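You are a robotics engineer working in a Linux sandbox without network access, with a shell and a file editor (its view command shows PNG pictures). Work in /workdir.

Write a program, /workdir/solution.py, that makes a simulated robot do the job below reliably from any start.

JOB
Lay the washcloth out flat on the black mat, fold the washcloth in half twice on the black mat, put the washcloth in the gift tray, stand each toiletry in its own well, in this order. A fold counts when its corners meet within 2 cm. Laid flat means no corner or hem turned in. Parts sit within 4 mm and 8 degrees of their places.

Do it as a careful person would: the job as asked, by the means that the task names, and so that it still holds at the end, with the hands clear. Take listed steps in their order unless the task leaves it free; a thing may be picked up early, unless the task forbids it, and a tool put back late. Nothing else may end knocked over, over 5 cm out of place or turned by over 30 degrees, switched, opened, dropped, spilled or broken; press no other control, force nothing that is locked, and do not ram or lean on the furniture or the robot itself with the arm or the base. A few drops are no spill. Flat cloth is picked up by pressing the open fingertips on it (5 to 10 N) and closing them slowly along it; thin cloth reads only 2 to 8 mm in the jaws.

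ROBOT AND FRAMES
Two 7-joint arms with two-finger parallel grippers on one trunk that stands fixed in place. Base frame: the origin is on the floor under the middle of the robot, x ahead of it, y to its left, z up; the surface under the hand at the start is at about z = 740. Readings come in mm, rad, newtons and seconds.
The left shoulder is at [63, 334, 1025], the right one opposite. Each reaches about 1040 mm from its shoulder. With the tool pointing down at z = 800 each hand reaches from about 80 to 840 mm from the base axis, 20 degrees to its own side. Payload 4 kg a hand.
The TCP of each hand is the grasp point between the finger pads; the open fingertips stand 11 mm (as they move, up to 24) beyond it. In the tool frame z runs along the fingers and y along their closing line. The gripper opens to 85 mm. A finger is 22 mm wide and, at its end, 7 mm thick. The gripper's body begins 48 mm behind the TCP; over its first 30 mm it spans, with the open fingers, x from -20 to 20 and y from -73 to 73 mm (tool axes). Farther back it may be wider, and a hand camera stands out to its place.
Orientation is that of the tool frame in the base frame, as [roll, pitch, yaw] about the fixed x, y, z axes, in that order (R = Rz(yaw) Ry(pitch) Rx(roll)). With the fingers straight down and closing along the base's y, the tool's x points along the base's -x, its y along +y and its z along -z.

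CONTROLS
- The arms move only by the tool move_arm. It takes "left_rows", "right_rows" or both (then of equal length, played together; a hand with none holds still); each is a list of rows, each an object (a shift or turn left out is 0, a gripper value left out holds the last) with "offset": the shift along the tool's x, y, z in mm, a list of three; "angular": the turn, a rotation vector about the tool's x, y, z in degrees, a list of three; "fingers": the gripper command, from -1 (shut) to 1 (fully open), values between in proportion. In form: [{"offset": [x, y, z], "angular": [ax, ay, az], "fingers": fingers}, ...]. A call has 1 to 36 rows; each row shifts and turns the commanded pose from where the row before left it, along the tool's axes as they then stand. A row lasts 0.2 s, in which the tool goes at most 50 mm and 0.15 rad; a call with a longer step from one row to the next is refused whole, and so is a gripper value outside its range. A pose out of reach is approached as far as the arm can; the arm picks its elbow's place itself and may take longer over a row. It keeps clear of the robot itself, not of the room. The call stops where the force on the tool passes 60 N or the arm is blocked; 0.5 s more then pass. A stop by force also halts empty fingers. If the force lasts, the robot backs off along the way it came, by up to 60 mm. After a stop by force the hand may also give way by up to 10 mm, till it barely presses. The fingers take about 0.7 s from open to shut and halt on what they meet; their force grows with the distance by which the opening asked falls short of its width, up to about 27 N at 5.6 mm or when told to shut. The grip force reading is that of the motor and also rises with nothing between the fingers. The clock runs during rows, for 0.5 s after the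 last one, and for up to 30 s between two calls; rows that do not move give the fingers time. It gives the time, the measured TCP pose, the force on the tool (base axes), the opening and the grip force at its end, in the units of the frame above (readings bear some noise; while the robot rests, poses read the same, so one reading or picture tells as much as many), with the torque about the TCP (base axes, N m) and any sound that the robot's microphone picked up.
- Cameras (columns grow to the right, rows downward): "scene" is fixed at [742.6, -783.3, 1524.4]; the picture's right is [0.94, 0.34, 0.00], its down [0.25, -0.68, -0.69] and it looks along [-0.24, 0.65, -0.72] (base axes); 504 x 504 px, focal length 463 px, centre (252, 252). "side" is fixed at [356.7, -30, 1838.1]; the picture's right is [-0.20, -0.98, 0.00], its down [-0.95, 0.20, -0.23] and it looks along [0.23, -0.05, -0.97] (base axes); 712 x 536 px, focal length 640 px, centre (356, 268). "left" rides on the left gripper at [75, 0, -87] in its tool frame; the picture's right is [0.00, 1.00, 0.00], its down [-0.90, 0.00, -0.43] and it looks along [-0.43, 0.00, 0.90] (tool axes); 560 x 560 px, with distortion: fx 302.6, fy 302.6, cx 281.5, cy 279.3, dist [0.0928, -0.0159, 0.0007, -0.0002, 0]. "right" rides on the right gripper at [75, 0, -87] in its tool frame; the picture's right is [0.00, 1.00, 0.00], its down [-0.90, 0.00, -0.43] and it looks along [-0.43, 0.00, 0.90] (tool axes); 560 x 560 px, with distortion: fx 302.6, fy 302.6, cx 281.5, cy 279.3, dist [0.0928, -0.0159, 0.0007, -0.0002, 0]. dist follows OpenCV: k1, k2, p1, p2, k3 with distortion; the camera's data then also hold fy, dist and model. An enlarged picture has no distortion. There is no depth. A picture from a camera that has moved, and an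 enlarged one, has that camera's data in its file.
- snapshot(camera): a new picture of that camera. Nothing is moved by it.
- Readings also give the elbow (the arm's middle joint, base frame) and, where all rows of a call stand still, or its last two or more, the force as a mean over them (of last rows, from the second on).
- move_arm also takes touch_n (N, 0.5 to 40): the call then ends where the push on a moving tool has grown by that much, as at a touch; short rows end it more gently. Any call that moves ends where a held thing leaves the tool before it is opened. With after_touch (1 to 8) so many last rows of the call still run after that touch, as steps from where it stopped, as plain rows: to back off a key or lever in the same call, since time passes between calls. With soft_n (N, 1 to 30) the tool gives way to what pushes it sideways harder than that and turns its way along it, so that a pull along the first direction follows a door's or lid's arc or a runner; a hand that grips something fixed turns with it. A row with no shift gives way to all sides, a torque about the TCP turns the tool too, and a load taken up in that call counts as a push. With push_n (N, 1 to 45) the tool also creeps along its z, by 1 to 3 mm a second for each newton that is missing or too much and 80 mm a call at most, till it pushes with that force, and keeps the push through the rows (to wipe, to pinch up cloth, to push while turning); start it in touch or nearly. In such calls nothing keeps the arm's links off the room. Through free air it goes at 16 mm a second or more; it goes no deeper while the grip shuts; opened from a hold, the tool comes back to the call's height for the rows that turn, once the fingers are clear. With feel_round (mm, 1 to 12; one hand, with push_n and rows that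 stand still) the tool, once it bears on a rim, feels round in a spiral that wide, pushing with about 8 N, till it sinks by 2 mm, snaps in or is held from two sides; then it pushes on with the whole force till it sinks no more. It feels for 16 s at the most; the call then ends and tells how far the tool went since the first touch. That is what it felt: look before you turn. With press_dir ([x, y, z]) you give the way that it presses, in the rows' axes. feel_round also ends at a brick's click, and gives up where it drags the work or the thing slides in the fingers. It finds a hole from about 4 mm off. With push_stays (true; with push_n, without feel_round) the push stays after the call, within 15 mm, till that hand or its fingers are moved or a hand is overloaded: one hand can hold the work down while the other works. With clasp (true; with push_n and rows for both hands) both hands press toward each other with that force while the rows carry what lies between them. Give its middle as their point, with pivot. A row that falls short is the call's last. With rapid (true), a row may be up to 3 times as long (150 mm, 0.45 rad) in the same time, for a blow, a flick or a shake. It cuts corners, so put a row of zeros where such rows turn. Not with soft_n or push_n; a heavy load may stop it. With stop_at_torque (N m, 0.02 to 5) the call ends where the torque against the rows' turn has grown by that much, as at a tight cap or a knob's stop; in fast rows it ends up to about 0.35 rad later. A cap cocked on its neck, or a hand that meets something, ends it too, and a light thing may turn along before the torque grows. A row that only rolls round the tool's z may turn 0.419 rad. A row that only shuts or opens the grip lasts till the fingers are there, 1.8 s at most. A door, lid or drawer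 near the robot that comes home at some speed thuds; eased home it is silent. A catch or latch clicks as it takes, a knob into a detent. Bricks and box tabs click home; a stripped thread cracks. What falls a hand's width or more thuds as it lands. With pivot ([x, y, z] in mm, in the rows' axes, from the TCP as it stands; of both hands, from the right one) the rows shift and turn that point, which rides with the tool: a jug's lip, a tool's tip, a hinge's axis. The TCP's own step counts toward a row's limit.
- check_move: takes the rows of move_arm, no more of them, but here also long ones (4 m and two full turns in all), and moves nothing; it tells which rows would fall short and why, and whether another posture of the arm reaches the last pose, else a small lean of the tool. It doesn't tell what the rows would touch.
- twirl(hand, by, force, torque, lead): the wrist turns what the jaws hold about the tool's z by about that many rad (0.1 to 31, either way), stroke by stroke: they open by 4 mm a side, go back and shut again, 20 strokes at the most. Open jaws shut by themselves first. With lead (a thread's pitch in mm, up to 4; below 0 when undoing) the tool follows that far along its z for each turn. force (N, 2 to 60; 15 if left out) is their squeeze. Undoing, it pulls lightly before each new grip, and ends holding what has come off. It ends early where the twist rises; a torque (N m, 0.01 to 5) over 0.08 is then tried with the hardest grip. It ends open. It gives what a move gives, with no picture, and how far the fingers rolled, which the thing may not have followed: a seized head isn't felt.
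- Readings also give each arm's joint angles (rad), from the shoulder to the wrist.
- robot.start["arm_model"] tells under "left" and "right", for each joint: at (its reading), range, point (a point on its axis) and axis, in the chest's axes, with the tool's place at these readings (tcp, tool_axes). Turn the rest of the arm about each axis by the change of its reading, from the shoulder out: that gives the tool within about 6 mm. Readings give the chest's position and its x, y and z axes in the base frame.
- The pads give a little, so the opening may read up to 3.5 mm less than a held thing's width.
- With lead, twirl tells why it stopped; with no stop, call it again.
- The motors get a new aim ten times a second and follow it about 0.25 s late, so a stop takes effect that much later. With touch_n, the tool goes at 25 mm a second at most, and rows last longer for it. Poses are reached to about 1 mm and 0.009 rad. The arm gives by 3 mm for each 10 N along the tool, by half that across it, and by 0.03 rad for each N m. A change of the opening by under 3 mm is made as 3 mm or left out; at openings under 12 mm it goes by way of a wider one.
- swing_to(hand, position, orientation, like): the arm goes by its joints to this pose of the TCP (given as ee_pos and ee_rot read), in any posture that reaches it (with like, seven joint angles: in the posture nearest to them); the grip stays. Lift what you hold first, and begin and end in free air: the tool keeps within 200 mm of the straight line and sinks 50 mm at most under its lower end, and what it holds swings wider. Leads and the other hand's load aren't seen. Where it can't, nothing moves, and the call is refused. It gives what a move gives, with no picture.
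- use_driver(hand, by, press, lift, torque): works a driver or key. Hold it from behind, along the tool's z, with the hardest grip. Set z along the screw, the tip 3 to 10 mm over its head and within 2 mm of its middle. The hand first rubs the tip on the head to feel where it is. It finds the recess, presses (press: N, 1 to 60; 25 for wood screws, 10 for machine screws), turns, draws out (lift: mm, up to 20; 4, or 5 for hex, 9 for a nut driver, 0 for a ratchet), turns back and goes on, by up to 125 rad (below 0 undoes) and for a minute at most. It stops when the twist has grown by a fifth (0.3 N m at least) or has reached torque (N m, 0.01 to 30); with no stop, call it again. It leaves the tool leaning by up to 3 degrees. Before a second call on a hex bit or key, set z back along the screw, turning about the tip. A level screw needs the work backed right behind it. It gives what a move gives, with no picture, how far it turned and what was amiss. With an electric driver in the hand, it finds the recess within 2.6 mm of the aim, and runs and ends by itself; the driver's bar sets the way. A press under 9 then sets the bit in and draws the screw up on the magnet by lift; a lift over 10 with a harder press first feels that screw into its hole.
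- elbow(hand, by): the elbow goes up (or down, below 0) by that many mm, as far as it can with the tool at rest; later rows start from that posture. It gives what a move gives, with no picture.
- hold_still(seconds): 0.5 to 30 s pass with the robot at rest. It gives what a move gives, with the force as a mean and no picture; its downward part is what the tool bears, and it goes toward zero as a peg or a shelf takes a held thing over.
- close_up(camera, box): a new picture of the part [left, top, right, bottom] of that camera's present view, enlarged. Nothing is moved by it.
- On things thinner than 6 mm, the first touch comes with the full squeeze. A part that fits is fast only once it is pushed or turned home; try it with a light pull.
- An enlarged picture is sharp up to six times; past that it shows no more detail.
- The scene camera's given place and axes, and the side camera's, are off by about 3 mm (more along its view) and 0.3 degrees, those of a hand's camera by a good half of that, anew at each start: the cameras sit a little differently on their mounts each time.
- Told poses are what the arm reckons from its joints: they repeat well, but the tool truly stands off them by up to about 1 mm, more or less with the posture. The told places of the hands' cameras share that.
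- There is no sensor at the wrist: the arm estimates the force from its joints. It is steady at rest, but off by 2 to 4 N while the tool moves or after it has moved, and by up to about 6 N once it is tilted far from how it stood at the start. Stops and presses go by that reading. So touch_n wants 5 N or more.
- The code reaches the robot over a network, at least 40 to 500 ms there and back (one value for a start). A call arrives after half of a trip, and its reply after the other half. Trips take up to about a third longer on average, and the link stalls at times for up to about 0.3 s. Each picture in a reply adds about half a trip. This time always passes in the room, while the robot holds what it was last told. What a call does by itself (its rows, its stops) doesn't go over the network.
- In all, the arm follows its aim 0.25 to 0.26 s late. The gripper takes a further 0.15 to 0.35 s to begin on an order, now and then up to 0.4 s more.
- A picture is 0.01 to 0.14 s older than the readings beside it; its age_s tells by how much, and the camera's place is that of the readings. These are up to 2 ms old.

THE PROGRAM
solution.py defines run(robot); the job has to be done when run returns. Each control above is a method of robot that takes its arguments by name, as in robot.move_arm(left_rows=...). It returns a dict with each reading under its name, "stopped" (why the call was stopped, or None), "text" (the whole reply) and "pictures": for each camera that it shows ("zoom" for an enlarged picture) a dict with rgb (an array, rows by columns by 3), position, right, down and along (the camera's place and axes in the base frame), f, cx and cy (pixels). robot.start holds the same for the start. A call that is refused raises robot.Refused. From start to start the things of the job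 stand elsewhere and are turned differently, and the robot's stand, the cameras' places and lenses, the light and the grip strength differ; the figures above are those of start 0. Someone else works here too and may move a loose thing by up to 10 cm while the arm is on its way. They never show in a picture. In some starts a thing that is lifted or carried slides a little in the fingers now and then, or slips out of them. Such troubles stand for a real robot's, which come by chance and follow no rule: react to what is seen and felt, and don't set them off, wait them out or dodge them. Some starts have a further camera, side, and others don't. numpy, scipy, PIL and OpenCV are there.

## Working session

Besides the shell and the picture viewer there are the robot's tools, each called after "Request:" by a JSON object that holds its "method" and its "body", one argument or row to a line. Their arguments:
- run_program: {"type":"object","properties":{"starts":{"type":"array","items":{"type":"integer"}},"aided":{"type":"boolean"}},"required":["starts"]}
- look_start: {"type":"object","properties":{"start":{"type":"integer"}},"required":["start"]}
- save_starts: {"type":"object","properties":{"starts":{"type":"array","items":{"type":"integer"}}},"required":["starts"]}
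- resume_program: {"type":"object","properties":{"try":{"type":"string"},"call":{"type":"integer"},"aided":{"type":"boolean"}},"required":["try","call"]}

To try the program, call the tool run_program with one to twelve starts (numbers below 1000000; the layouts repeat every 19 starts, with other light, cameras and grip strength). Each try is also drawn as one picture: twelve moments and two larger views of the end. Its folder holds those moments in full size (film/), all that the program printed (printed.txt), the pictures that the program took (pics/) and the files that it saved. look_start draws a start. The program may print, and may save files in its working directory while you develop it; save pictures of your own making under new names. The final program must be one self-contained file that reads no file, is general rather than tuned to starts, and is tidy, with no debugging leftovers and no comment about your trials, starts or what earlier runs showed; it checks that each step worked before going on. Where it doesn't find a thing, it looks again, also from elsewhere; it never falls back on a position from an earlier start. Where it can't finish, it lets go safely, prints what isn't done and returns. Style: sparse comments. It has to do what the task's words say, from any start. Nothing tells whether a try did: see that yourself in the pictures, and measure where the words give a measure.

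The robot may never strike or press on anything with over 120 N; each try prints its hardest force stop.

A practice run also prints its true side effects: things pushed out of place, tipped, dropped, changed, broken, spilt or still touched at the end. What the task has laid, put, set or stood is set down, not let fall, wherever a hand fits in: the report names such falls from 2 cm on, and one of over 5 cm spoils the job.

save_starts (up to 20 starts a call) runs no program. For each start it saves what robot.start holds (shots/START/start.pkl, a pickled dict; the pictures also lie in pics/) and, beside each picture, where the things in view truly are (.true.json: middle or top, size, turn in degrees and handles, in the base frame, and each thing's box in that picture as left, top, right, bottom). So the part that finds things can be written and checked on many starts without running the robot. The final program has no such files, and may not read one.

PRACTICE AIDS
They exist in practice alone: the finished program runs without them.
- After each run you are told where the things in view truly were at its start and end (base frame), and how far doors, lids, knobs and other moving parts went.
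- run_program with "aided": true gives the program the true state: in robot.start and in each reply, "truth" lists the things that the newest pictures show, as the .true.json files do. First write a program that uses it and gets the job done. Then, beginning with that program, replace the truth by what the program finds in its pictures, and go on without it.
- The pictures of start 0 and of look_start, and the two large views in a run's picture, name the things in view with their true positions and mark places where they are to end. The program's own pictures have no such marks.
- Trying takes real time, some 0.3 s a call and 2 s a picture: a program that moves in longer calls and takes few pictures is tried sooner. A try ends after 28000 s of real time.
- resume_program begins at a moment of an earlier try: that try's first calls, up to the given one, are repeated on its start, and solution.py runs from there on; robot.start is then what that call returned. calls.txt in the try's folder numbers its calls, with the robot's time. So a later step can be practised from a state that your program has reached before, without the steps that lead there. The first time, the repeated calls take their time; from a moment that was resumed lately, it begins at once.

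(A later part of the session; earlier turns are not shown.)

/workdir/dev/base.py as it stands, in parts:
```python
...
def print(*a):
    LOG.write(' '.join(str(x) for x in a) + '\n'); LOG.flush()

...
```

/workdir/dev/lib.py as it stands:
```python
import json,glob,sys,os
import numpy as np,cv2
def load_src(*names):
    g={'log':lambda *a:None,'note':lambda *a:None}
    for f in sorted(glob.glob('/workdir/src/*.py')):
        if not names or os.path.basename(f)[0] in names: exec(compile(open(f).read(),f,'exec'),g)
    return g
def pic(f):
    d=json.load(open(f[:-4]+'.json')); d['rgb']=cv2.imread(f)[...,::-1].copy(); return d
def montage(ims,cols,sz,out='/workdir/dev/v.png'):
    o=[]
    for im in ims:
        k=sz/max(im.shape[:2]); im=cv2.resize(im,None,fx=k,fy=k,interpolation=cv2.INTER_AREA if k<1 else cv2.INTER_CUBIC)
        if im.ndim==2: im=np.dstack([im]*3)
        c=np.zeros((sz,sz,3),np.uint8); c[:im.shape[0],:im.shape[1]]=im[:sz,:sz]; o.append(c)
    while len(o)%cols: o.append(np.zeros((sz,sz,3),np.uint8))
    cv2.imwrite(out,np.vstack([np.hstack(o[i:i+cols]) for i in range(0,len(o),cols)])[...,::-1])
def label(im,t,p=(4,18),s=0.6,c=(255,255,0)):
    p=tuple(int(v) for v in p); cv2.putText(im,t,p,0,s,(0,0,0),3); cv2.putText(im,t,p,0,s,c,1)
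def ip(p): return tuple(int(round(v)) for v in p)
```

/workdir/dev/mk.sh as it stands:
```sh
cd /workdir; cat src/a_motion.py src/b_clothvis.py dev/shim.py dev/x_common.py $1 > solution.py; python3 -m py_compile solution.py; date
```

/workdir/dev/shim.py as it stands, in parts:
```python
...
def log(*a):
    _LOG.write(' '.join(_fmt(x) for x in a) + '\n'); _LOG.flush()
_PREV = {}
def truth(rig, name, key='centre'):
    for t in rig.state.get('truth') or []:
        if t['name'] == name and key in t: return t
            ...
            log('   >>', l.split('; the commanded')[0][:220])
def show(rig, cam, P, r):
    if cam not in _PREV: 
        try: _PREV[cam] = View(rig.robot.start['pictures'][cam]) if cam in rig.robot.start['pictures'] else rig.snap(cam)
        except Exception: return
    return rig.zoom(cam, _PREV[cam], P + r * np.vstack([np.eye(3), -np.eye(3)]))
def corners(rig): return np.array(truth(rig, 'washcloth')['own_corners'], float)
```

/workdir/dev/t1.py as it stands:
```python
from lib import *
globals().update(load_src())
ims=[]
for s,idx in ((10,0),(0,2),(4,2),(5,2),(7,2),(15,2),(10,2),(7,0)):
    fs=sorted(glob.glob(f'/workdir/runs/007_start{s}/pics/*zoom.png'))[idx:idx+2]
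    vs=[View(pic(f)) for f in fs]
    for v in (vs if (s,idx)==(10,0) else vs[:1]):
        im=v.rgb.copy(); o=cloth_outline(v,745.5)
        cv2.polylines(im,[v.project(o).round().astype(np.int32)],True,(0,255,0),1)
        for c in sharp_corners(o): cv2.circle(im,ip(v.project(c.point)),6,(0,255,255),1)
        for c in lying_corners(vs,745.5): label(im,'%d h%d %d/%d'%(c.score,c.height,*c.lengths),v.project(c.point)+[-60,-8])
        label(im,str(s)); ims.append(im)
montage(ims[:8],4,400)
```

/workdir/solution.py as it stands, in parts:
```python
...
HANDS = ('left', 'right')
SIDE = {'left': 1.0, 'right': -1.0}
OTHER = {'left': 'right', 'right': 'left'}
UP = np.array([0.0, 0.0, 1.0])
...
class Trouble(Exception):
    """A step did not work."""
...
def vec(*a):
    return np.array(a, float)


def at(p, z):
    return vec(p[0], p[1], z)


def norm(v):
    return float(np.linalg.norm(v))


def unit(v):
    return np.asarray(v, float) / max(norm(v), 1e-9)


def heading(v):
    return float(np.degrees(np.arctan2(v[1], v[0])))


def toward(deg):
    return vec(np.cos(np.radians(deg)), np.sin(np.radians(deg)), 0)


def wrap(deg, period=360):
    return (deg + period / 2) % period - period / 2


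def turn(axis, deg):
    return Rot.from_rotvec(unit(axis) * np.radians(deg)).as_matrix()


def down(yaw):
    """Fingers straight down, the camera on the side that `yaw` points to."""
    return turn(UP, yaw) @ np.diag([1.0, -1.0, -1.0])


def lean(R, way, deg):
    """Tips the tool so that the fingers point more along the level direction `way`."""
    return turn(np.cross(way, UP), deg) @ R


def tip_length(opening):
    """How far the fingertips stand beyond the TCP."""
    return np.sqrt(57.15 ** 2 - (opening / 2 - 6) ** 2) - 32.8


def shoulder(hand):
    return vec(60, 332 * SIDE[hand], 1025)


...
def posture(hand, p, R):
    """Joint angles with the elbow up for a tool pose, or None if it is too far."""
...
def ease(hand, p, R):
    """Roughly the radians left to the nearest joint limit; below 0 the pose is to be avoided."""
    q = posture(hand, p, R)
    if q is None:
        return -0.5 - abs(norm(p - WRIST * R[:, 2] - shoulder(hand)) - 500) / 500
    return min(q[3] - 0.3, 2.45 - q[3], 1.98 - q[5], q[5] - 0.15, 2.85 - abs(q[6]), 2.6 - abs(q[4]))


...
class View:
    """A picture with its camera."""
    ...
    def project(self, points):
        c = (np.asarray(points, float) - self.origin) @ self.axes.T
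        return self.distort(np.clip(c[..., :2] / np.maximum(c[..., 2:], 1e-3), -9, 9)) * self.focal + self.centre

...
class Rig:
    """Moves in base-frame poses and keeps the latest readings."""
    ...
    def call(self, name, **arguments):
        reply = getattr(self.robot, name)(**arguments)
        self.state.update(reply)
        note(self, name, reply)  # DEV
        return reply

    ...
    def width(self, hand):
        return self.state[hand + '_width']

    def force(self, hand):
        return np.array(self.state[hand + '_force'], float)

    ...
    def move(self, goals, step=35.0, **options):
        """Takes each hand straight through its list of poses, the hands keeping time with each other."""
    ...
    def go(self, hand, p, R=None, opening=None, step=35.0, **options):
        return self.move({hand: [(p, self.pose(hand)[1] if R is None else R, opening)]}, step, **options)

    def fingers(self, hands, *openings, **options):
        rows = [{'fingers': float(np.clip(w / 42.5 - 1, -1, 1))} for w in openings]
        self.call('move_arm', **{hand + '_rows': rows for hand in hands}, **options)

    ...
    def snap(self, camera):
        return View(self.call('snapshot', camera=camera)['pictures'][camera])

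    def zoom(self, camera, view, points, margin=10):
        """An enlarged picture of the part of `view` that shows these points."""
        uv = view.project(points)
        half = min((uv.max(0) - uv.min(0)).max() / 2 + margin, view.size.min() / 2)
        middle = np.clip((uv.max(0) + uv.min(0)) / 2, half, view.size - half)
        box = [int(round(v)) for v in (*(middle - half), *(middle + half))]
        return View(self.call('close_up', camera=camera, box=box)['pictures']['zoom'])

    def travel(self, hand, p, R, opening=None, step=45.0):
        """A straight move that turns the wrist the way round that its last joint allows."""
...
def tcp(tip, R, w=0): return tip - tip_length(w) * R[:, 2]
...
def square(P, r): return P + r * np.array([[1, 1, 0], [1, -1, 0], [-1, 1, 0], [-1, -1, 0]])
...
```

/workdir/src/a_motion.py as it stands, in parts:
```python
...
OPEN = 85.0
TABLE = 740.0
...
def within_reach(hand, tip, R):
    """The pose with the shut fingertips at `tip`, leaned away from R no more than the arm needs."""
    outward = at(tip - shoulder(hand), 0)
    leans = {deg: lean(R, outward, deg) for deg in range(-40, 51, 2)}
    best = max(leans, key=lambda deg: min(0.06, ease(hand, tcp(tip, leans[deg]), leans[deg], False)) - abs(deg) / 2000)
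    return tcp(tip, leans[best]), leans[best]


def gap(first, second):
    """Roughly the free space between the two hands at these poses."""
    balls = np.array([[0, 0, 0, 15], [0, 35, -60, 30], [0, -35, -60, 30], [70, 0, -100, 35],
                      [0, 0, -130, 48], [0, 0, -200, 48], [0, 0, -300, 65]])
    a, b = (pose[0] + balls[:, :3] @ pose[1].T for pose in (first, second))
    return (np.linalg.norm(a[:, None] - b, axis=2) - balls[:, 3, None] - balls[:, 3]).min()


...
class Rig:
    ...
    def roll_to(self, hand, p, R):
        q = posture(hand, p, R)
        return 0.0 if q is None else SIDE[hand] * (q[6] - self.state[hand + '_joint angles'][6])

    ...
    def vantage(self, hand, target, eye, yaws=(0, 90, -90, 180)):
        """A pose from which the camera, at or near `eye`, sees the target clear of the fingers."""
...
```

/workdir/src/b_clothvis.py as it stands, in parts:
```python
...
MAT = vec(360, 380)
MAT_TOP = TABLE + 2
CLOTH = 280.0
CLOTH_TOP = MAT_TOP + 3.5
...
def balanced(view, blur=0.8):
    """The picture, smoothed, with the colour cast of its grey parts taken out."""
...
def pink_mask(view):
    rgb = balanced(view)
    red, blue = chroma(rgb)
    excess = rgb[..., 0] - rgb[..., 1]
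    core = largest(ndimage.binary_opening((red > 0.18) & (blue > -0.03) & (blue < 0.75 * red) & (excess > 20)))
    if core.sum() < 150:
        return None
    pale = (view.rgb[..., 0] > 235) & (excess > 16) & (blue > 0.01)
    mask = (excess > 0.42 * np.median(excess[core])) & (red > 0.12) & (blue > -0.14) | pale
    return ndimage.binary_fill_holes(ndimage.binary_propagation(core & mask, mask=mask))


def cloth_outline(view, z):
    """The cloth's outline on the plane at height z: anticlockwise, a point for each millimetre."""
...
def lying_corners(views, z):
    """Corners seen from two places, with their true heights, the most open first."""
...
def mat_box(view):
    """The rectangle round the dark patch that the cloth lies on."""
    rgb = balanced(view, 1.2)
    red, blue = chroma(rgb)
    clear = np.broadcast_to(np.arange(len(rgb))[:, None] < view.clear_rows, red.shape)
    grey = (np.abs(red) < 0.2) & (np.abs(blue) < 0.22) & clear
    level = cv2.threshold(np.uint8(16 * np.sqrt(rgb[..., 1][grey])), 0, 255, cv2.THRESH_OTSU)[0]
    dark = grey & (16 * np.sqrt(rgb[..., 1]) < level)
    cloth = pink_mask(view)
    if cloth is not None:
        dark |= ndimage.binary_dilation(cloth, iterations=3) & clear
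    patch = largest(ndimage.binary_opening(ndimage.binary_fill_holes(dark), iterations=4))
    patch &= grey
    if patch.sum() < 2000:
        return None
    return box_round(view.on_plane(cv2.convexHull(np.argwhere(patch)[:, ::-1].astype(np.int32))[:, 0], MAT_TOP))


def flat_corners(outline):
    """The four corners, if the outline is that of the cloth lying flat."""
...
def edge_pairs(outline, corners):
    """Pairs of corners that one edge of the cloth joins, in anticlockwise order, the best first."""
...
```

```bash
cd /workdir && sed -i 's/< view.clear_rows, red.shape/< view.centre[1] + 0.12 * view.focal[1], red.shape/' src/b_clothvis.py && cat > src/e_cloth.py <<'E'


# ---------------------------------------------------------------- handling the cloth

JAWS = 55.0
BITE = 49.0
INSET = BITE / np.sqrt(2)
SAFE_Z = TABLE + 170


class Pinch:
    """A hold on the cloth. The inner finger lands on `spot`; `way` leads from the outer finger to it."""

    def __init__(self, hand, spot, way, sign, jaws=JAWS):
        self.hand, self.spot, self.way, self.sign, self.jaws = hand, spot, way, sign, jaws
        tip = self.tip(jaws / 2)
        leans = {deg: lean(self.tool(way), toward(way + 90), deg) for deg in range(-36, 37, 4)}
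        eases = {deg: min(0.15, *(ease(hand, tcp(tip + UP * z, R), R) for z in (0, 100))) - abs(deg) / 300
                 for deg, R in leans.items()}
        best = max(eases, key=eases.get)
        self.R, self.ease = leans[best], eases[best]

    def tool(self, way):
        return down(way + 90 * self.sign)

    def tip(self, opening=6.0):
        return self.spot - toward(self.way) * opening / 2

    def above(self, height, opening=6.0):
        return tcp(self.tip(opening) + UP * height, self.R, opening), self.R

    def pose(self, tip, way, slope=0.0, slope_way=0.0):
        return within_reach(self.hand, tip, lean(self.tool(way), toward(slope_way), slope))


class Cloth:
    """Lays the washcloth flat, folds it and puts it in the tray."""

    def __init__(self, rig):
        self.rig = rig
        self.mat = self.yaw = None

    def spot(self, centre, x, y, z=0.0):
        return at(centre, CLOTH_TOP + z) + toward(self.yaw) * x + toward(self.yaw + 90) * y

    def local(self, v):
        return turn(UP, -self.yaw) @ v

    def berth(self):
        """Where on the mat the flat cloth is easiest to reach."""
        room = (MAT - CLOTH) / 2 - 20
        return self.spot(self.mat, *np.clip(self.local(vec(550, 60, 0) - self.mat)[:2], -room, room))

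    def parked(self, hand):
        y = max(self.mat[1] + 300, 420) if hand == 'left' else self.mat[1] - 380
        p = vec(470, y, TABLE + 230)
        yaw = max(range(-180, 180, 15), key=lambda a: min(0.1, ease(hand, p, down(a)))
                  - abs(self.rig.roll_to(hand, p, down(a))) / 50)
        return p, down(yaw)

    def find_mat(self):
        rig = self.rig
        rig.rise(HANDS, SAFE_Z)
        for x, y in ((510, 160), (450, 300), (600, 0), (450, -150)):
            self.mat = vec(x, y, MAT_TOP)
            for _ in range(3):
                rig.travel({'left': rig.vantage('left', self.mat, self.mat + vec(-40, 0, 560)),
                            'right': self.parked('right')}, OPEN)
                box = mat_box(rig.snap('left'))
                log('MAT', box)  # DEV
                if box is None or box[1].min() < 150:
                    break
                self.mat, sides, self.yaw = box
                if np.abs(np.sort(sides) - MAT).max() < 14:
                    return
        raise Trouble('the mat was not found')

    def view(self, hand, target=None, half=215.0):
        rig = self.rig
        target = self.mat if target is None else target
        goals = {hand: rig.vantage(hand, target, target + UP * (2.05 * half + 30), self.yaw + vec(0, 90, -90, 180))}
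        if rig.width(OTHER[hand]) > 20:
            goals[OTHER[hand]] = self.parked(OTHER[hand])
        rig.rise(goals, SAFE_Z)
        rig.travel(goals, OPEN)
        return rig.zoom(hand, square(target, half, self.yaw))

    def corners(self, hand, first, target, half=215.0):
        """Takes a second picture beside the first, to tell corners lying on the mat from folds."""
        p, R = self.rig.pose(hand)
        poses = []
        for angle in (0, 180, 90 * SIDE[hand]):
            swing = turn(toward(angle + 90), 14)
            poses.append((target + swing @ (p - target), swing @ R))
        self.rig.travel({hand: max(poses, key=lambda pose: min(0.1, ease(hand, *pose)) - pose[0][0] / 1e4)})
        found = lying_corners([first, self.rig.zoom(hand, square(target, half, self.yaw))], CLOTH_TOP)
        log_corners(self.rig, found)  # DEV
        return found

    def holds(self, hand):
        return self.rig.width(hand) > 1.0

    def pinch(self, pinches, outline):
        """Presses the open fingertips down and sweeps the outer one up to the inner one."""
        rig = self.rig
        hands = [g.hand for g in pinches]
        if not rig.travel({g.hand: g.above(110, g.jaws) for g in pinches}, pinches[0].jaws):
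            raise Trouble('the cloth is out of reach')
        for g in pinches:
            rim = outline[np.linalg.norm(outline - g.tip(2 * BITE), axis=1) < 25]
            now = cloth_outline(rig.zoom(g.hand, square(g.tip(g.jaws), 60, g.way)), CLOTH_TOP)
            if now is None or any(np.linalg.norm(now - p, axis=1).min() > 12 for p in rim[::5]):
                raise Trouble('the cloth is no longer where it was seen')
        rig.move({g.hand: [g.above(8, g.jaws)] for g in pinches}, 25)
        for _ in range(3):
            rig.call('move_arm', **{hand + '_rows': [{}] * 4 for hand in hands}, push_n=7)
            if all(rig.force(hand)[2] > 3 for hand in hands):
                break
        rows = {}
        for g in pinches:
            steps = [*np.arange(g.jaws, 14, -4), 6]
            rows[g.hand + '_rows'] = [
                {'offset': [0, g.sign * (a - b) / 2, tip_length(a) - tip_length(b)], 'fingers': b / 42.5 - 1 if b > 6 else -1}
                for a, b in zip(steps, steps[1:])] + [{}] * 2
        rig.call('move_arm', **rows, push_n=7)
        rig.move({g.hand: [g.above(14, -4)] for g in pinches}, 8)
        if not all(map(self.holds, hands)):
            raise Trouble('the fingers missed the cloth')

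    def carry(self, paths, step=22.0):
        """Moves the holding hands through their poses, and checks that the cloth came along."""
        self.rig.move(paths, step)
        if not all(map(self.holds, paths)):
            raise Trouble('the cloth slipped out of the fingers')
        if any(norm(self.rig.pose(hand)[0] - path[-1][0]) > 20 for hand, path in paths.items()):
            raise Trouble('the arm could not carry the cloth there')

    def release(self, ways, opening=45.0, away=35.0):
        """Opens the hands and draws each out of the cloth in its given direction."""
        rig = self.rig
        rig.fingers(ways, opening)
        paths = {}
        for hand, way in ways.items():
            p, R = rig.pose(hand)
            tip = p + tip_length(0) * R[:, 2] + toward(way) * away
            paths[hand] = [within_reach(hand, tip + UP * z, R) for z in (18, 90)]
        rig.move(paths, 15)

    def let_down(self):
        """Lays whatever is held on the mat and lets go."""
        rig = self.rig
        shut = [hand for hand in HANDS if rig.width(hand) < 20]
        paths = {}
        for hand in filter(self.holds, shut):
            p, R = rig.pose(hand)
            x, y = np.clip(self.local(p - self.mat)[:2], -MAT / 2 + 40, MAT / 2 - 40)
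            if p[2] > TABLE + 70:
                paths[hand] = [within_reach(hand, self.spot(self.mat, x, y, z), R) for z in (p[2] - TABLE - 24, 25)]
        if paths:
            rig.move(paths, 15)
        if shut:
            rig.fingers(shut, JAWS)
        rig.rise(HANDS, SAFE_Z)

    def edge_pose(self, g, hang_way, centre, x, z, swing, slope):
        """One hand's pose in holding an edge stretched across the mat; `swing` goes from -1 (far) to 1 (near)."""
        side = SIDE[g.hand]
        tip = self.spot(centre, x, side * (CLOTH / 2 - INSET + P.get('span', 0)), z)
        return g.pose(tip, hang_way + 45 * side * swing, slope, self.yaw - side * (90 - 45 * swing))

    def pair(self, options, across):
        """Chooses a pinch for each hand, and its `way` once the edge hangs across the mat."""
        best = []
        for pinches in itertools.product(*options):
            body = np.sign(sum(wrap(g.way - heading(across)) for g in pinches if len(options[HANDS.index(g.hand)]) > 1))
            way = self.yaw + 90 + 90 * body
            eases = [min(0.15, ease(g.hand, *self.edge_pose(g, way, self.berth(), x, z, swing, 0)))
                     for g in pinches for x, z, swing in ((120, 200, 0), (-105, 0, 1))]
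            turns = [wrap(heading(g.R[:, 0]) - heading(g.spot - shoulder(g.hand))) + wrap(way - g.way) for g in pinches]
            room = gap(*(g.above(0, g.jaws) for g in pinches))
            score = (sum(g.ease for g in pinches) + min(eases) + min(0, room - 25) / 30
                     - sum(max(0, abs(t) - 160) for t in turns) / 30
                     - sum(abs(self.rig.roll_to(g.hand, *g.above(0))) for g in pinches) / 100)
            best.append((score, pinches, way, room))
        score, pinches, way, room = max(best, key=lambda choice: choice[0])
        log('PAIR', score, [g.sign for g in pinches], way, room)  # DEV
        if room < 0:
            raise Trouble('there is no room for both hands')
        return pinches, way

    def options(self, hand, corner):
        return [Pinch(hand, corner.point + corner.inward * BITE, heading(corner.inward), sign) for sign in (1, -1)]

    def spread(self, pinches, way):
        """Lifts the cloth by two neighbouring corners and trails it onto the mat, toward the robot."""
        rig, berth = self.rig, self.berth()
        tips = [rig.pose(g.hand)[0] + tip_length(0) * rig.pose(g.hand)[1][:, 2] for g in pinches]
        centre, across = (tips[0] + tips[1]) / 2, tips[0] - tips[1]
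        length, half = CLOTH - INSET, CLOTH / 2 - INSET
        top = self.spot(berth, 60, 0, length + 45)
        paths = {}
        for g in pinches:
            side, path = SIDE[g.hand], []
            for s, rise in ((0, 0.5), (0.25, 0.8), (0.5, 1), (0.75, 1)):
                angle = heading(across) + s * wrap(self.yaw + 90 - heading(across))
                reach = min(half, norm(across) / 2 * (1 - rise) + half * rise)
                tip = at(centre + (top - centre) * s, CLOTH_TOP + (length + 45) * rise) + toward(angle) * side * reach
                path.append(g.pose(tip, g.way + s * wrap(way - g.way), 25 * s, angle + 90 + 90 * side))
            for x, z, swing, slope in ((60, length + 45, 0, 25), (CLOTH / 2 + 15, length + 15, 0, 25),
                                       (CLOTH / 2 - 15, length - 35, 0, 25), (10, 105, 0.4, 25),
                                       (-half + 25, 16, 1, 25), (-half, 6, 1, 25)):
                path.append(self.edge_pose(g, way, berth, x, z, swing, slope))
            paths[g.hand] = path
        self.carry({hand: path[:6] for hand, path in paths.items()}, 30)
        show(rig, 'scene', berth + vec(100, 0, 130), 200)  # DEV
        self.carry({hand: path[6:] for hand, path in paths.items()})
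        self.release({hand: self.yaw + 135 * SIDE[hand] for hand in HANDS})

    def neighbour(self, g):
        """A corner lying at the far end of an edge that runs straight from the holding hand."""
        hand = OTHER[g.hand]
        p, R = self.rig.pose(g.hand)
        held = at(p + tip_length(0) * R[:, 2], CLOTH_TOP)
        target = held + toward(g.way) * 210
        view = self.view(hand, target, 170)
        found = [c for c in self.corners(hand, view, target, 170)
                 if 195 < norm(c.point - held) < CLOTH and c.score > 30 and max(c.lengths) > 150
                 and c.sides[np.argmax(c.lengths)] @ unit(held - c.point) > 0.9]
        return (found[0] if found else None), cloth_outline(view, CLOTH_TOP)

    def open_out(self, view, outline, attempt):
        corners = self.corners('left', view, self.mat)
        pairs = [pair for pair in edge_pairs(outline, corners) if pair[0] > 65]
        if pairs:
            a, b = sorted(pairs[0][1:], key=lambda c: -c.point[1])
            pinches, way = self.pair([self.options('left', a), self.options('right', b)], a.point - b.point)
            self.pinch(pinches, outline)
            return self.spread(pinches, way)
        g = max(self.options('right', corners[0]), key=lambda g: g.ease - abs(posture('right', *g.above(0))[6]) / 50)
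        self.rig.travel({'left': self.parked('left')})
        self.pinch([g], outline)
        self.carry({'right': [g.above(60), g.pose(g.tip() - toward(g.way) * 135 + UP * 70, g.way)]})
        corner, outline = self.neighbour(g)
        if corner is None:
            raise Trouble('no second corner came out')
        pinches, way = self.pair([self.options('left', corner), [g]], corner.point - self.rig.pose('right')[0])
        self.pinch(pinches[:1], outline)
        self.spread(pinches, way)

    def lay_flat(self):
        """Returns the outline and the corners of the flat cloth."""
        for attempt in range(4):
            view = self.view('left')
            outline = cloth_outline(view, CLOTH_TOP)
            corners = flat_corners(outline)
            if corners:
                return outline, corners
            try:
                self.open_out(view, outline, attempt)
            except Trouble as trouble:
                log('TROUBLE', trouble)  # DEV
                self.let_down()
        raise Trouble('the washcloth is not laid flat')

    def first_fold(self, outline, corners):
        """Takes the two far corners over to the near ones."""
        far, near = (corners[0], corners[3]), (corners[1], corners[2])
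        pinches, way = self.pair([self.options(h, c) for h, c in zip(HANDS, far)], far[0].point - far[1].point)
        self.pinch(pinches, outline)
        show(self.rig, 'scene', self.mat + vec(80, 0, 30), 170)  # DEV
        paths = {}
        for g, goal in zip(pinches, near):
            side = SIDE[g.hand]
            start, end = g.spot, goal.point + goal.inward * BITE + toward(self.yaw) * P.get('short', 0)
            paths[g.hand] = [
                g.pose(start + (end - start) * s + UP * z, way + 45 * side * swing, slope, self.yaw - side * (90 - 45 * swing))
                for s, z, swing, slope in ((0.12, 42, -0.7, 10), (0.3, 72, -0.3, 20), (0.5, 88, 0, 28), (0.7, 76, 0.3, 30),
                                           (0.88, 46, 0.7, 30), (1, 12, 1, 30))]
        self.carry(paths, 15)
        show(self.rig, 'scene', self.mat + vec(-60, 0, 30), 170)  # DEV
        self.release({hand: self.yaw + 135 * SIDE[hand] for hand in HANDS})
E
cat >> dev/shim.py <<'E'
P = {}
def log_corners(rig, cs):
    C = corners(rig) if truth(rig, 'washcloth') else np.zeros((1, 3))
    for c in cs:
        k = np.argmin(np.linalg.norm((C - c.point)[:, :2], axis=1))
        log('CORNER', c.point[:2], 'true', k, 'err', int(norm((C[k] - c.point)[:2])), 'score', int(c.score), 'h', int(c.height), 'ang', int(c.angle), 'rad', c.radius, 'len', *c.lengths)
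KEYS = {(533, 50): 0, (576, 190): 1, (500, 269): 2, (501, 239): 3, (543, 120): 4, (518, 142): 5, (517, 175): 6, (492, 203): 7, (484, 289): 8, (415, 148): 9, (477, 183): 10, (546, 161): 11, (496, 231): 12, (527, 84): 13, (628, 76): 14, (514, 306): 15, (538, 110): 16, (471, 199): 17, (534, 263): 18}
def layout(rig):
    m = np.array(truth(rig, 'washcloth')['centre'][:2])
    return KEYS[min(KEYS, key=lambda k: norm(m - k))]
E
python3 - <<'E'
s=open('/workdir/dev/shim.py').read()
i=s.index('def show('); j=s.index('def corners(')
s=s[:i]+'''def show(rig, cam, Pt, r):
    if not SHOW[0]: return
    if cam not in _PREV:
        try: _PREV[cam] = View(rig.robot.start['pictures'][cam]) if cam in rig.robot.start['pictures'] else rig.snap(cam)
        except Exception: return
    view = _PREV[cam]; uv = view.project(Pt + r * np.vstack([np.eye(3), -np.eye(3)]))
    half = min((uv.max(0) - uv.min(0)).max() / 2, view.size.min() / 2)
    mid = np.clip((uv.max(0) + uv.min(0)) / 2, half, view.size - half)
    v = rig.call('close_up', camera=cam, box=[int(round(v)) for v in (*(mid - half), *(mid + half))])['pictures']['zoom']
    cv2.imwrite('show_%03d.jpg' % _N[0], v['rgb'][..., ::-1])
SHOW = [1]
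'''+s[j:]
open('/workdir/dev/shim.py','w').write(s)
s=open('/workdir/src/e_cloth.py').read()
s=s.replace('''        corner, outline = self.neighbour(g)
''','''        g.spot = g.spot - toward(g.way) * 135
        corner, outline = self.neighbour(g)
''')
open('/workdir/src/e_cloth.py','w').write(s)
E
cat > dev/e6.py <<'E'
def run(robot):
    rig = Rig(robot); L = layout(rig); cl = Cloth(rig)
    T = np.array(truth(rig, 'gift tray')['centre']); log('TRUE MAT', T + vec(25, 320, 0))
    try:
        cl.find_mat()
        outline, cs = cl.lay_flat()
        log_c = [c.point[:2] for c in cs]; log('SEEN', log_c)
        cl.first_fold(outline, cs)
        cl.view('left')
    except Trouble as t:
        log('TROUBLE', t)
    rig.travel({'left': cl.parked('left')})
    for tg, eye in ((T + vec(-50, -150, 0), vec(-30, 0, 440)), (T + vec(170, -150, 0), vec(-60, 0, 440)), (T + vec(94, 0, 18), vec(-40, 0, 200))):
        rig.travel({'right': rig.vantage('right', tg, tg + eye, (0,))}, 85); rig.snap('right')
    log('TRUTH', str([t for t in rig.state['truth']]))
E
echo 'cd /workdir; cat src/[a-y]*.py dev/shim.py $1 > solution.py; python3 -m py_compile solution.py; date' > dev/mk.sh; sh dev/mk.sh dev/e6.py; cd dev; python3 t1.py; python3 - <<'E'
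from lib import *
globals().update(load_src())
for s in range(0,19):
    print(s,[np.round(x) for x in mat_box(View(pic(f'/workdir/shots/{s}/pics/000_left.png')))])
E
```

```text
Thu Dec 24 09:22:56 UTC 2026
0 [array([461.,  80., 742.]), array([178., 375.]), np.float64(-0.0)]
1 [array([553., 181., 742.]), array([261., 378.]), np.float64(-0.0)]
2 [array([444., 230., 742.]), array([348., 381.]), np.float64(0.0)]
3 [array([486., 229., 742.]), array([295., 380.]), np.float64(0.0)]
4 [array([545., 131., 742.]), array([250., 380.]), np.float64(0.0)]
5 [array([468., 132., 742.]), array([292., 382.]), np.float64(0.0)]
6 [array([528., 180., 742.]), array([320., 385.]), np.float64(0.0)]
7 [array([444., 230., 742.]), array([351., 382.]), np.float64(0.0)]
8 [array([491., 231., 742.]), array([279., 381.]), np.float64(-0.0)]
9 [array([466., 131., 742.]), array([229., 380.]), np.float64(-0.0)]
10 [array([501., 179., 742.]), array([267., 378.]), np.float64(-0.0)]
11 [array([495., 180., 742.]), array([252., 383.]), np.float64(0.0)]
12 [array([473., 230., 742.]), array([305., 383.]), np.float64(0.0)]
13 [array([445.,  79., 742.]), array([144., 380.]), np.float64(-0.0)]
14 [array([242.,  -7., 742.]), array([ 74., 151.]), np.float64(0.0)]
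15 [array([491., 282., 742.]), array([342., 383.]), np.float64(0.0)]
16 [array([523., 129., 742.]), array([299., 378.]), np.float64(-0.0)]
17 [array([496., 180., 742.]), array([269., 380.]), np.float64(0.0)]
18 [array([495., 230., 742.]), array([248., 382.]), np.float64(-0.0)]
```

View /workdir/dev/v.png

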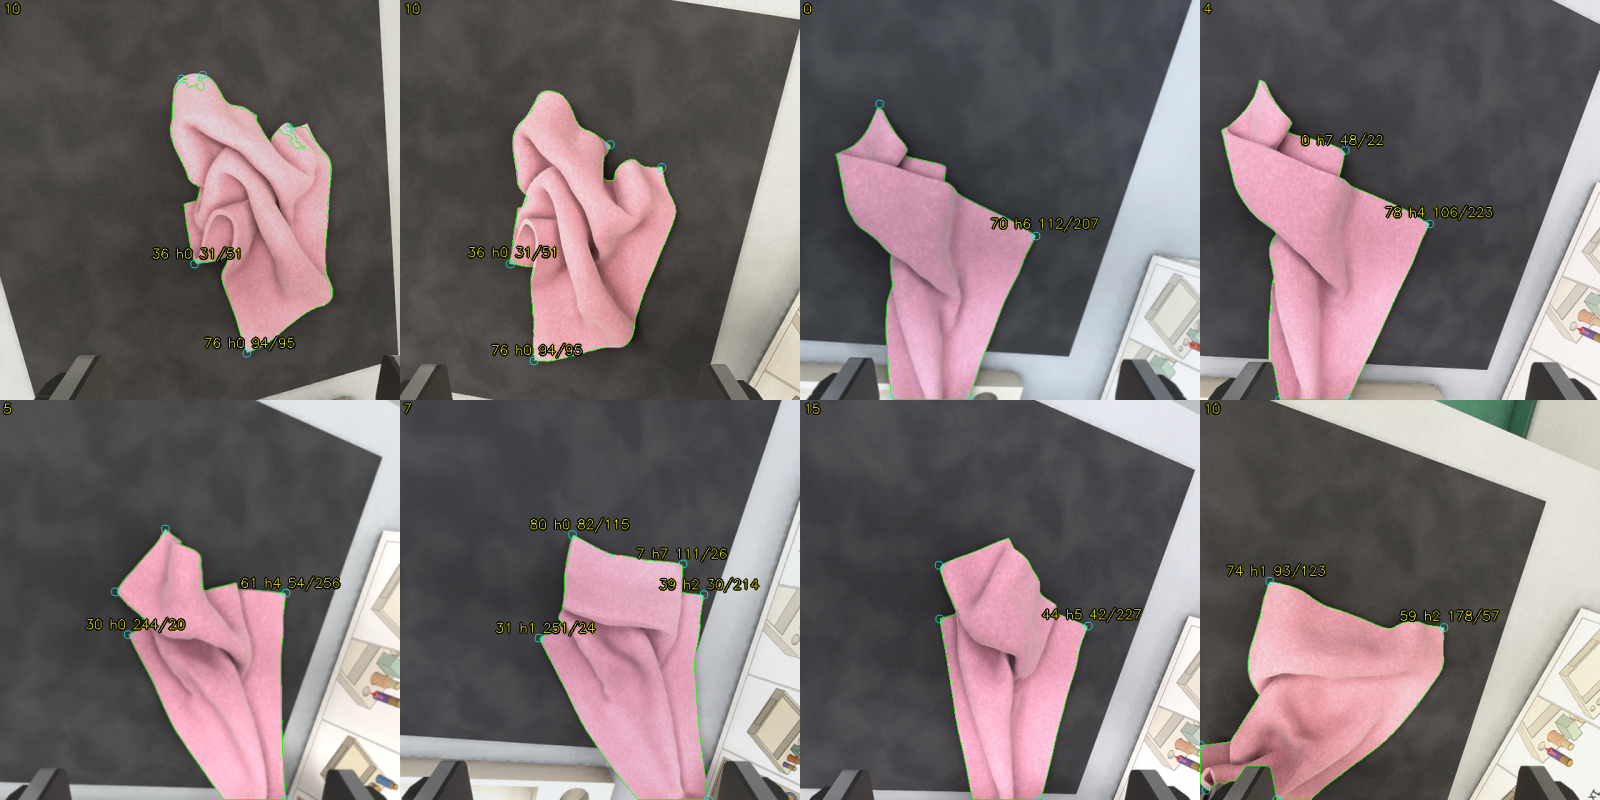

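```bash
cd /workdir/dev && python3 - <<'E'
from lib import *
globals().update(load_src())
v=View(pic(sorted(glob.glob('/workdir/runs/007_start10/pics/*zoom.png'))[0]))
b=balanced(v)
for p in ((108,270),(112,272),(180,405),(190,412),(300,350),(200,552),(550,480)): print(v.rgb[p],b[p].round())
E
cd /workdir; python3 - <<'E'
s=open('/workdir/src/b_clothvis.py').read()
s=s.replace("pale = (view.rgb[..., 0] > 235) & (excess > 16) & (blue > 0.01)","pale = (rgb[..., 0] > 190) & (excess > 16) & (blue > 0.015)")
open('/workdir/src/b_clothvis.py','w').write(s)
E
sh dev/mk.sh dev/e6.py
```

```text
[229 197 204] [221. 197. 213.]
[228 198 203] [220. 197. 213.]
[231 203 209] [220. 199. 215.]
[231 199 204] [222. 197. 212.]
[168 114 118] [160. 111. 121.]
[220 219 208] [212. 219. 219.]
[187 185 174] [180. 184. 182.]
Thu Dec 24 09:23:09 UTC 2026
```

Request:
{"method": "run_program", "body": {
  "starts": [0,1,3,9,14,15],
  "aided": true
}}

```text
start 0: the program ran to its end; ended at 182 s after 89 calls; force stops 0; side effects: none; picture: runs/008_start0/film.png
truly, at the start (base frame, mm): washcloth middle [533.0, 50.0, 768.0], its own corners [[538.0, 116.0, 749.0], [492.0, 31.0, 745.0], [572.0, -81.0, 745.0], [579.0, 120.0, 745.0]], 29% lying open; gift tray top [486.0, -240.0, 746.0], turned -90.0 degrees; toner bottle middle [477.0, -466.0, 785.0], turned 88.0 degrees; cream jar middle [679.0, -408.0, 760.0], turned 4.0 degrees; soap carton middle [774.0, -454.0, 765.0], turned -64.0 degrees; serum bottle middle [480.0, -380.0, 778.0], turned -102.0 degrees; balm stick middle [390.0, -376.0, 771.0], turned -16.0 degrees; purple colour pan middle [496.0, -570.0, 744.0], turned -103.0 degrees; pink colour pan middle [416.0, -570.0, 744.0], turned -96.0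 degrees; gold grid middle [646.0, -555.0, 744.0], turned -87.0 degrees; gift tray middle [526.0, -240.0, 758.0], turned -90.0 degrees; blue colour pan middle [476.0, -635.0, 744.0], turned -103.0 degrees; cream colour pan middle [536.0, -635.0, 744.0], turned -81.0 degrees; brown colour pan middle [416.0, -635.0, 744.0], turned -93.0 degrees; palette lid middle [681.0, -770.0, 839.0], turned to 112.0 degrees (shut 0.0, open 112.0); palette case middle [573.0, -770.0, 754.0], turned -90.0 degrees
truly, at the end (base frame, mm): washcloth middle [549.0, 55.0, 746.0], its own corners [[419.0, 185.0, 753.0], [402.0, -56.0, 759.0], [667.0, -91.0, 745.0], [686.0, 185.0, 745.0]], 93% lying open; black mat top [551.0, 80.0, 742.0], turned -90.0 degrees; gift tray top [486.0, -240.0, 746.0], turned -90.0 degrees; toner bottle middle [477.0, -466.0, 785.0], turned 88.0 degrees; cream jar middle [679.0, -408.0, 760.0], turned 4.0 degrees; soap carton middle [774.0, -454.0, 765.0], turned -64.0 degrees; serum bottle middle [480.0, -380.0, 778.0], turned -102.0 degrees; balm stick middle [390.0, -376.0, 771.0], turned -16.0 degrees; gift tray middle [526.0, -240.0, 758.0], turned -90.0 degrees; purple colour pan middle [496.0, -570.0, 744.0], turned -103.0 degrees; gold grid middle [646.0, -555.0, 744.0], turned -87.0 degrees; leaflet middle [898.0, -168.0, 873.0], turned -88.0 degrees; pink colour pan middle [416.0, -570.0, 744.0], turned -96.0 degrees; cream colour pan middle [536.0, -635.0, 744.0], turned -81.0 degrees; blue colour pan middle [476.0, -635.0, 744.0], turned -103.0 degrees; brown colour pan middle [416.0, -635.0, 744.0], turned -93.0 degrees
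truly, parts that move: palette lid turns from 0 (shut) to 112 (open) degrees: 112 at the start, 112 to 112 on the way, 112 at the end

start 1: the program ran to its end; ended at 144 s after 88 calls; force stops 0; side effects: none; picture: runs/008_start1/film.png
truly, at the start (base frame, mm): washcloth middle [576.0, 190.0, 766.0], its own corners [[586.0, 262.0, 747.0], [526.0, 189.0, 745.0], [583.0, 50.0, 745.0], [648.0, 262.0, 746.0]], 31% lying open; gift tray top [536.0, -140.0, 746.0], turned -90.0 degrees; toner bottle middle [617.0, -302.0, 785.0], turned 92.0 degrees; cream jar middle [513.0, -308.0, 760.0], turned -114.0 degrees; soap carton middle [725.0, -293.0, 765.0], turned 96.0 degrees; serum bottle middle [579.0, -400.0, 778.0], turned -59.0 degrees; balm stick middle [407.0, -239.0, 771.0], turned -130.0 degrees; gift tray middle [576.0, -140.0, 758.0], turned -90.0 degrees; pink colour pan middle [466.0, -470.0, 744.0], turned -96.0 degrees; purple colour pan middle [546.0, -470.0, 744.0], turned -103.0 degrees; brown colour pan middle [466.0, -535.0, 744.0], turned -93.0 degrees; blue colour pan middle [526.0, -535.0, 744.0], turned -103.0 degrees; cream colour pan middle [586.0, -535.0, 744.0], turned -81.0 degrees
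truly, at the end (base frame, mm): washcloth middle [572.0, 156.0, 747.0], its own corners [[432.0, 275.0, 750.0], [440.0, 40.0, 758.0], [699.0, 17.0, 745.0], [697.0, 294.0, 746.0]], 90% lying open; black mat top [601.0, 180.0, 742.0], turned -90.0 degrees; gift tray top [536.0, -140.0, 746.0], turned -90.0 degrees; toner bottle middle [617.0, -302.0, 785.0], turned 92.0 degrees; cream jar middle [513.0, -308.0, 760.0], turned -114.0 degrees; soap carton middle [725.0, -293.0, 765.0], turned 96.0 degrees; serum bottle middle [579.0, -400.0, 778.0], turned -59.0 degrees; balm stick middle [407.0, -239.0, 771.0], turned -130.0 degrees; gift tray middle [576.0, -140.0, 758.0], turned -90.0 degrees; purple colour pan middle [546.0, -470.0, 744.0], turned -103.0 degrees; gold grid middle [696.0, -455.0, 744.0], turned -87.0 degrees; pink colour pan middle [466.0, -470.0, 744.0], turned -96.0 degrees; leaflet middle [947.0, 67.0, 873.0], turned -87.0 degrees; cream colour pan middle [586.0, -535.0, 744.0], turned -81.0 degrees; blue colour pan middle [526.0, -535.0, 744.0], turned -103.0 degrees; brown colour pan middle [466.0, -535.0, 744.0], turned -93.0 degrees

start 3: the program crashed; ended at 31 s after 19 calls; force stops 0; side effects: none; picture: runs/008_start3/film.png
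truly, at the start (base frame, mm): washcloth middle [501.0, 239.0, 765.0], its own corners [[497.0, 315.0, 748.0], [459.0, 228.0, 746.0], [568.0, 123.0, 745.0], [553.0, 322.0, 746.0]], 28% lying open; black mat top [451.0, 230.0, 742.0], turned -90.0 degrees; gift tray top [386.0, -90.0, 746.0], turned -90.0 degrees; toner bottle middle [650.0, -179.0, 785.0], turned -135.0 degrees; cream jar middle [343.0, -292.0, 760.0], turned -41.0 degrees; soap carton middle [671.0, -268.0, 765.0], turned -175.0 degrees; serum bottle middle [533.0, -269.0, 778.0], turned -79.0 degrees; balm stick middle [411.0, -309.0, 771.0], turned 94.0 degrees; leaflet middle [775.0, 94.0, 873.0], turned -98.0 degrees; gold grid middle [546.0, -405.0, 744.0], turned -87.0 degrees; gift tray middle [426.0, -90.0, 758.0], turned -90.0 degrees; purple colour pan middle [396.0, -420.0, 744.0], turned -103.0 degrees; pink colour pan middle [316.0, -420.0, 744.0], turned -96.0 degrees; cream colour pan middle [436.0, -485.0, 744.0], turned -81.0 degrees; blue colour pan middle [376.0, -485.0, 744.0], turned -103.0 degrees; brown colour pan middle [316.0, -485.0, 744.0], turned -93.0 degrees
truly, at the end (base frame, mm): washcloth middle [502.0, 241.0, 765.0], its own corners [[497.0, 315.0, 748.0], [459.0, 228.0, 746.0], [588.0, 145.0, 745.0], [553.0, 323.0, 745.0]], 28% lying open; black mat top [451.0, 230.0, 742.0], turned -90.0 degrees; gift tray top [386.0, -90.0, 746.0], turned -90.0 degrees; toner bottle middle [650.0, -179.0, 785.0], turned -135.0 degrees; cream jar middle [343.0, -292.0, 760.0], turned -41.0 degrees; soap carton middle [671.0, -268.0, 765.0], turned -175.0 degrees; serum bottle middle [533.0, -269.0, 778.0], turned -79.0 degrees; balm stick middle [411.0, -309.0, 771.0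], turned 94.0 degrees; gift tray middle [426.0, -90.0, 758.0], turned -90.0 degrees; gold grid middle [546.0, -405.0, 744.0], turned -87.0 degrees; purple colour pan middle [396.0, -420.0, 744.0], turned -103.0 degrees; pink colour pan middle [316.0, -420.0, 744.0], turned -96.0 degrees; cream colour pan middle [436.0, -485.0, 744.0], turned -81.0 degrees; blue colour pan middle [376.0, -485.0, 744.0], turned -103.0 degrees; leaflet middle [775.0, 94.0, 873.0], turned -98.0 degrees; brown colour pan middle [316.0, -485.0, 744.0], turned -93.0 degrees
truly, parts that move: palette lid turns from 0 (shut) to 112 (open) degrees: 112 at the start, 112 to 112 on the way, 112 at the end
Traceback (most recent call last):
  File "solution.py", line 841, in run
    outline, cs = cl.lay_flat()
                  ~~~~~~~~~~~^^
  File "solution.py", line 756, in lay_flat
    self.open_out(view, outline, attempt)
    ~~~~~~~~~~~~~^^^^^^^^^^^^^^^^^^^^^^^^
  File "solution.py", line 735, in open_out
    g = max(self.options('right', corners[0]), key=lambda g: g.ease - abs(posture('right', *g.above(0))[6]) / 50)
  File "solution.py", line 735, in <lambda>
    g = max(self.options('right', corners[0]), key=lambda g: g.ease - abs(posture('right', *g.above(0))[6]) / 50)
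                                                                          ~~~~~~~~~~~~~~~~~~~~~~~~~~~~~^^^
TypeError: 'NoneType' object is not subscriptable

start 9: the program ran to its end; ended at 160 s after 90 calls; force stops 0; side effects: none; picture: runs/008_start9/film.png
truly, at the start (base frame, mm): washcloth middle [415.0, 148.0, 765.0], its own corners [[424.0, 221.0, 747.0], [366.0, 146.0, 745.0], [422.0, 9.0, 745.0], [471.0, 216.0, 746.0]], 30% lying open; black mat top [401.0, 130.0, 742.0], turned -90.0 degrees; gift tray top [336.0, -190.0, 746.0], turned -90.0 degrees; toner bottle middle [516.0, -361.0, 785.0], turned 14.0 degrees; cream jar middle [597.0, -346.0, 760.0], turned 91.0 degrees; soap carton middle [428.0, -331.0, 765.0], turned 112.0 degrees; serum bottle middle [291.0, -330.0, 778.0], turned 180.0 degrees; balm stick middle [205.0, -227.0, 771.0], turned -97.0 degrees; leaflet middle [739.0, -102.0, 873.0], turned -88.0 degrees; gold grid middle [496.0, -505.0, 744.0], turned -87.0 degrees; purple colour pan middle [346.0, -520.0, 744.0], turned -103.0 degrees; cream colour pan middle [386.0, -585.0, 744.0], turned -81.0 degrees; palette lid middle [531.0, -720.0, 839.0], turned to 112.0 degrees (shut 0.0, open 112.0); blue colour pan middle [326.0, -585.0, 744.0], turned -103.0 degrees; pink colour pan middle [266.0, -520.0, 744.0], turned -96.0 degrees; gift tray middle [376.0, -190.0, 758.0], turned -90.0 degrees
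truly, at the end (base frame, mm): washcloth middle [414.0, 100.0, 746.0], its own corners [[294.0, 226.0, 767.0], [275.0, -15.0, 757.0], [540.0, -45.0, 745.0], [546.0, 231.0, 745.0]], 92% lying open; black mat top [401.0, 130.0, 742.0], turned -90.0 degrees; gift tray top [336.0, -190.0, 746.0], turned -90.0 degrees; toner bottle middle [516.0, -361.0, 785.0], turned 14.0 degrees; cream jar middle [597.0, -346.0, 760.0], turned 91.0 degrees; soap carton middle [428.0, -331.0, 765.0], turned 112.0 degrees; serum bottle middle [291.0, -330.0, 778.0], turned 180.0 degrees; balm stick middle [205.0, -227.0, 771.0], turned -97.0 degrees; gift tray middle [376.0, -190.0, 758.0], turned -90.0 degrees; leaflet middle [739.0, -102.0, 873.0], turned -88.0 degrees; gold grid middle [496.0, -505.0, 744.0], turned -87.0 degrees; purple colour pan middle [346.0, -520.0, 744.0], turned -103.0 degrees; pink colour pan middle [266.0, -520.0, 744.0], turned -96.0 degrees; cream colour pan middle [386.0, -585.0, 744.0], turned -81.0 degrees; blue colour pan middle [326.0, -585.0, 744.0], turned -103.0 degrees; brown colour pan middle [266.0, -585.0, 744.0], turned -93.0 degrees
truly, parts that move: palette lid turns from 0 (shut) to 112 (open) degrees: 112 at the start, 112 to 112 on the way, 112 at the end

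start 14: the program ran to its end; ended at 158 s after 89 calls; force stops 0; side effects: none; picture: runs/008_start14/film.png
truly, at the start (base frame, mm): washcloth middle [628.0, 76.0, 766.0], its own corners [[604.0, 143.0, 747.0], [590.0, 44.0, 745.0], [702.0, -38.0, 745.0], [647.0, 160.0, 745.0]], 29% lying open; black mat top [651.0, 30.0, 742.0], turned -90.0 degrees; gift tray top [586.0, -290.0, 746.0], turned -90.0 degrees; toner bottle middle [814.0, -437.0, 785.0], turned 176.0 degrees; cream jar middle [531.0, -436.0, 760.0], turned 12.0 degrees; soap carton middle [607.0, -533.0, 765.0], turned 80.0 degrees; serum bottle middle [682.0, -447.0, 778.0], turned -49.0 degrees; balm stick middle [530.0, -523.0, 771.0], turned 48.0 degrees; pink colour pan middle [516.0, -620.0, 744.0], turned -96.0 degrees; gift tray middle [626.0, -290.0, 758.0], turned -90.0 degrees; purple colour pan middle [596.0, -620.0, 744.0], turned -103.0 degrees; brown colour pan middle [516.0, -685.0, 744.0], turned -93.0 degrees; blue colour pan middle [576.0, -685.0, 744.0], turned -103.0 degrees; cream colour pan middle [636.0, -685.0, 744.0], turned -81.0 degrees; gold grid middle [746.0, -605.0, 744.0], turned -87.0 degrees
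truly, at the end (base frame, mm): washcloth middle [630.0, 57.0, 747.0], its own corners [[494.0, 172.0, 753.0], [489.0, -51.0, 759.0], [750.0, -84.0, 745.0], [760.0, 193.0, 746.0]], 89% lying open; black mat top [651.0, 30.0, 742.0], turned -90.0 degrees; gift tray top [586.0, -290.0, 746.0], turned -90.0 degrees; toner bottle middle [814.0, -437.0, 785.0], turned 176.0 degrees; cream jar middle [531.0, -436.0, 760.0], turned 12.0 degrees; soap carton middle [607.0, -533.0, 765.0], turned 80.0 degrees; serum bottle middle [682.0, -447.0, 778.0], turned -49.0 degrees; balm stick middle [530.0, -523.0, 771.0], turned 48.0 degrees; gift tray middle [626.0, -290.0, 758.0], turned -90.0 degrees; leaflet middle [971.0, -202.0, 873.0], turned -88.0 degrees; purple colour pan middle [596.0, -620.0, 744.0], turned -103.0 degrees; gold grid middle [746.0, -605.0, 744.0], turned -87.0 degrees; cream colour pan middle [636.0, -685.0, 744.0], turned -81.0 degrees; blue colour pan middle [576.0, -685.0, 744.0], turned -103.0 degrees

start 15: the program ran to its end; ended at 164 s after 89 calls; force stops 0; side effects: none; picture: runs/008_start15/film.png
truly, at the start (base frame, mm): washcloth middle [514.0, 306.0, 764.0], its own corners [[512.0, 381.0, 748.0], [460.0, 298.0, 745.0], [538.0, 168.0, 745.0], [569.0, 381.0, 747.0]], 32% lying open; black mat top [501.0, 280.0, 742.0], turned -90.0 degrees; gift tray top [436.0, -40.0, 746.0], turned -90.0 degrees; toner bottle middle [561.0, -239.0, 785.0], turned -69.0 degrees; cream jar middle [398.0, -201.0, 760.0], turned -83.0 degrees; soap carton middle [474.0, -202.0, 765.0], turned 62.0 degrees; serum bottle middle [790.0, -124.0, 778.0], turned 140.0 degrees; balm stick middle [367.0, -278.0, 771.0],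 turned -120.0 degrees; gift tray middle [476.0, -40.0, 758.0], turned -90.0 degrees; purple colour pan middle [446.0, -370.0, 744.0], turned -103.0 degrees; gold grid middle [596.0, -355.0, 744.0], turned -87.0 degrees; pink colour pan middle [366.0, -370.0, 744.0], turned -96.0 degrees; cream colour pan middle [486.0, -435.0, 744.0], turned -81.0 degrees; blue colour pan middle [426.0, -435.0, 744.0], turned -103.0 degrees; brown colour pan middle [366.0, -435.0, 744.0], turned -93.0 degrees; leaflet middle [837.0, 132.0, 873.0], turned -90.0 degrees
truly, at the end (base frame, mm): washcloth middle [511.0, 240.0, 745.0], its own corners [[643.0, 374.0, 746.0], [378.0, 370.0, 757.0], [364.0, 120.0, 745.0], [634.0, 100.0, 750.0]], 96% lying open; black mat top [501.0, 280.0, 742.0], turned -90.0 degrees; gift tray top [436.0, -40.0, 746.0], turned -90.0 degrees; toner bottle middle [561.0, -239.0, 785.0], turned -69.0 degrees; cream jar middle [398.0, -201.0, 760.0], turned -83.0 degrees; soap carton middle [474.0, -202.0, 765.0], turned 62.0 degrees; serum bottle middle [790.0, -124.0, 778.0], turned 140.0 degrees; balm stick middle [367.0, -278.0, 771.0], turned -120.0 degrees; gift tray middle [476.0, -40.0, 758.0], turned -90.0 degrees; gold grid middle [596.0, -355.0, 744.0], turned -87.0 degrees; purple colour pan middle [446.0, -370.0, 744.0], turned -103.0 degrees; pink colour pan middle [366.0, -370.0, 744.0], turned -96.0 degrees; leaflet middle [837.0, 132.0, 873.0], turned -90.0 degrees; cream colour pan middle [486.0, -435.0, 744.0], turned -81.0 degrees; blue colour pan middle [426.0, -435.0, 744.0], turned -103.0 degrees; brown colour pan middle [366.0, -435.0, 744.0], turned -93.0 degrees
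truly, parts that move: palette lid turns from 0 (shut) to 112 (open) degrees: 112 at the start, 112 to 112 on the way, 112 at the end
```

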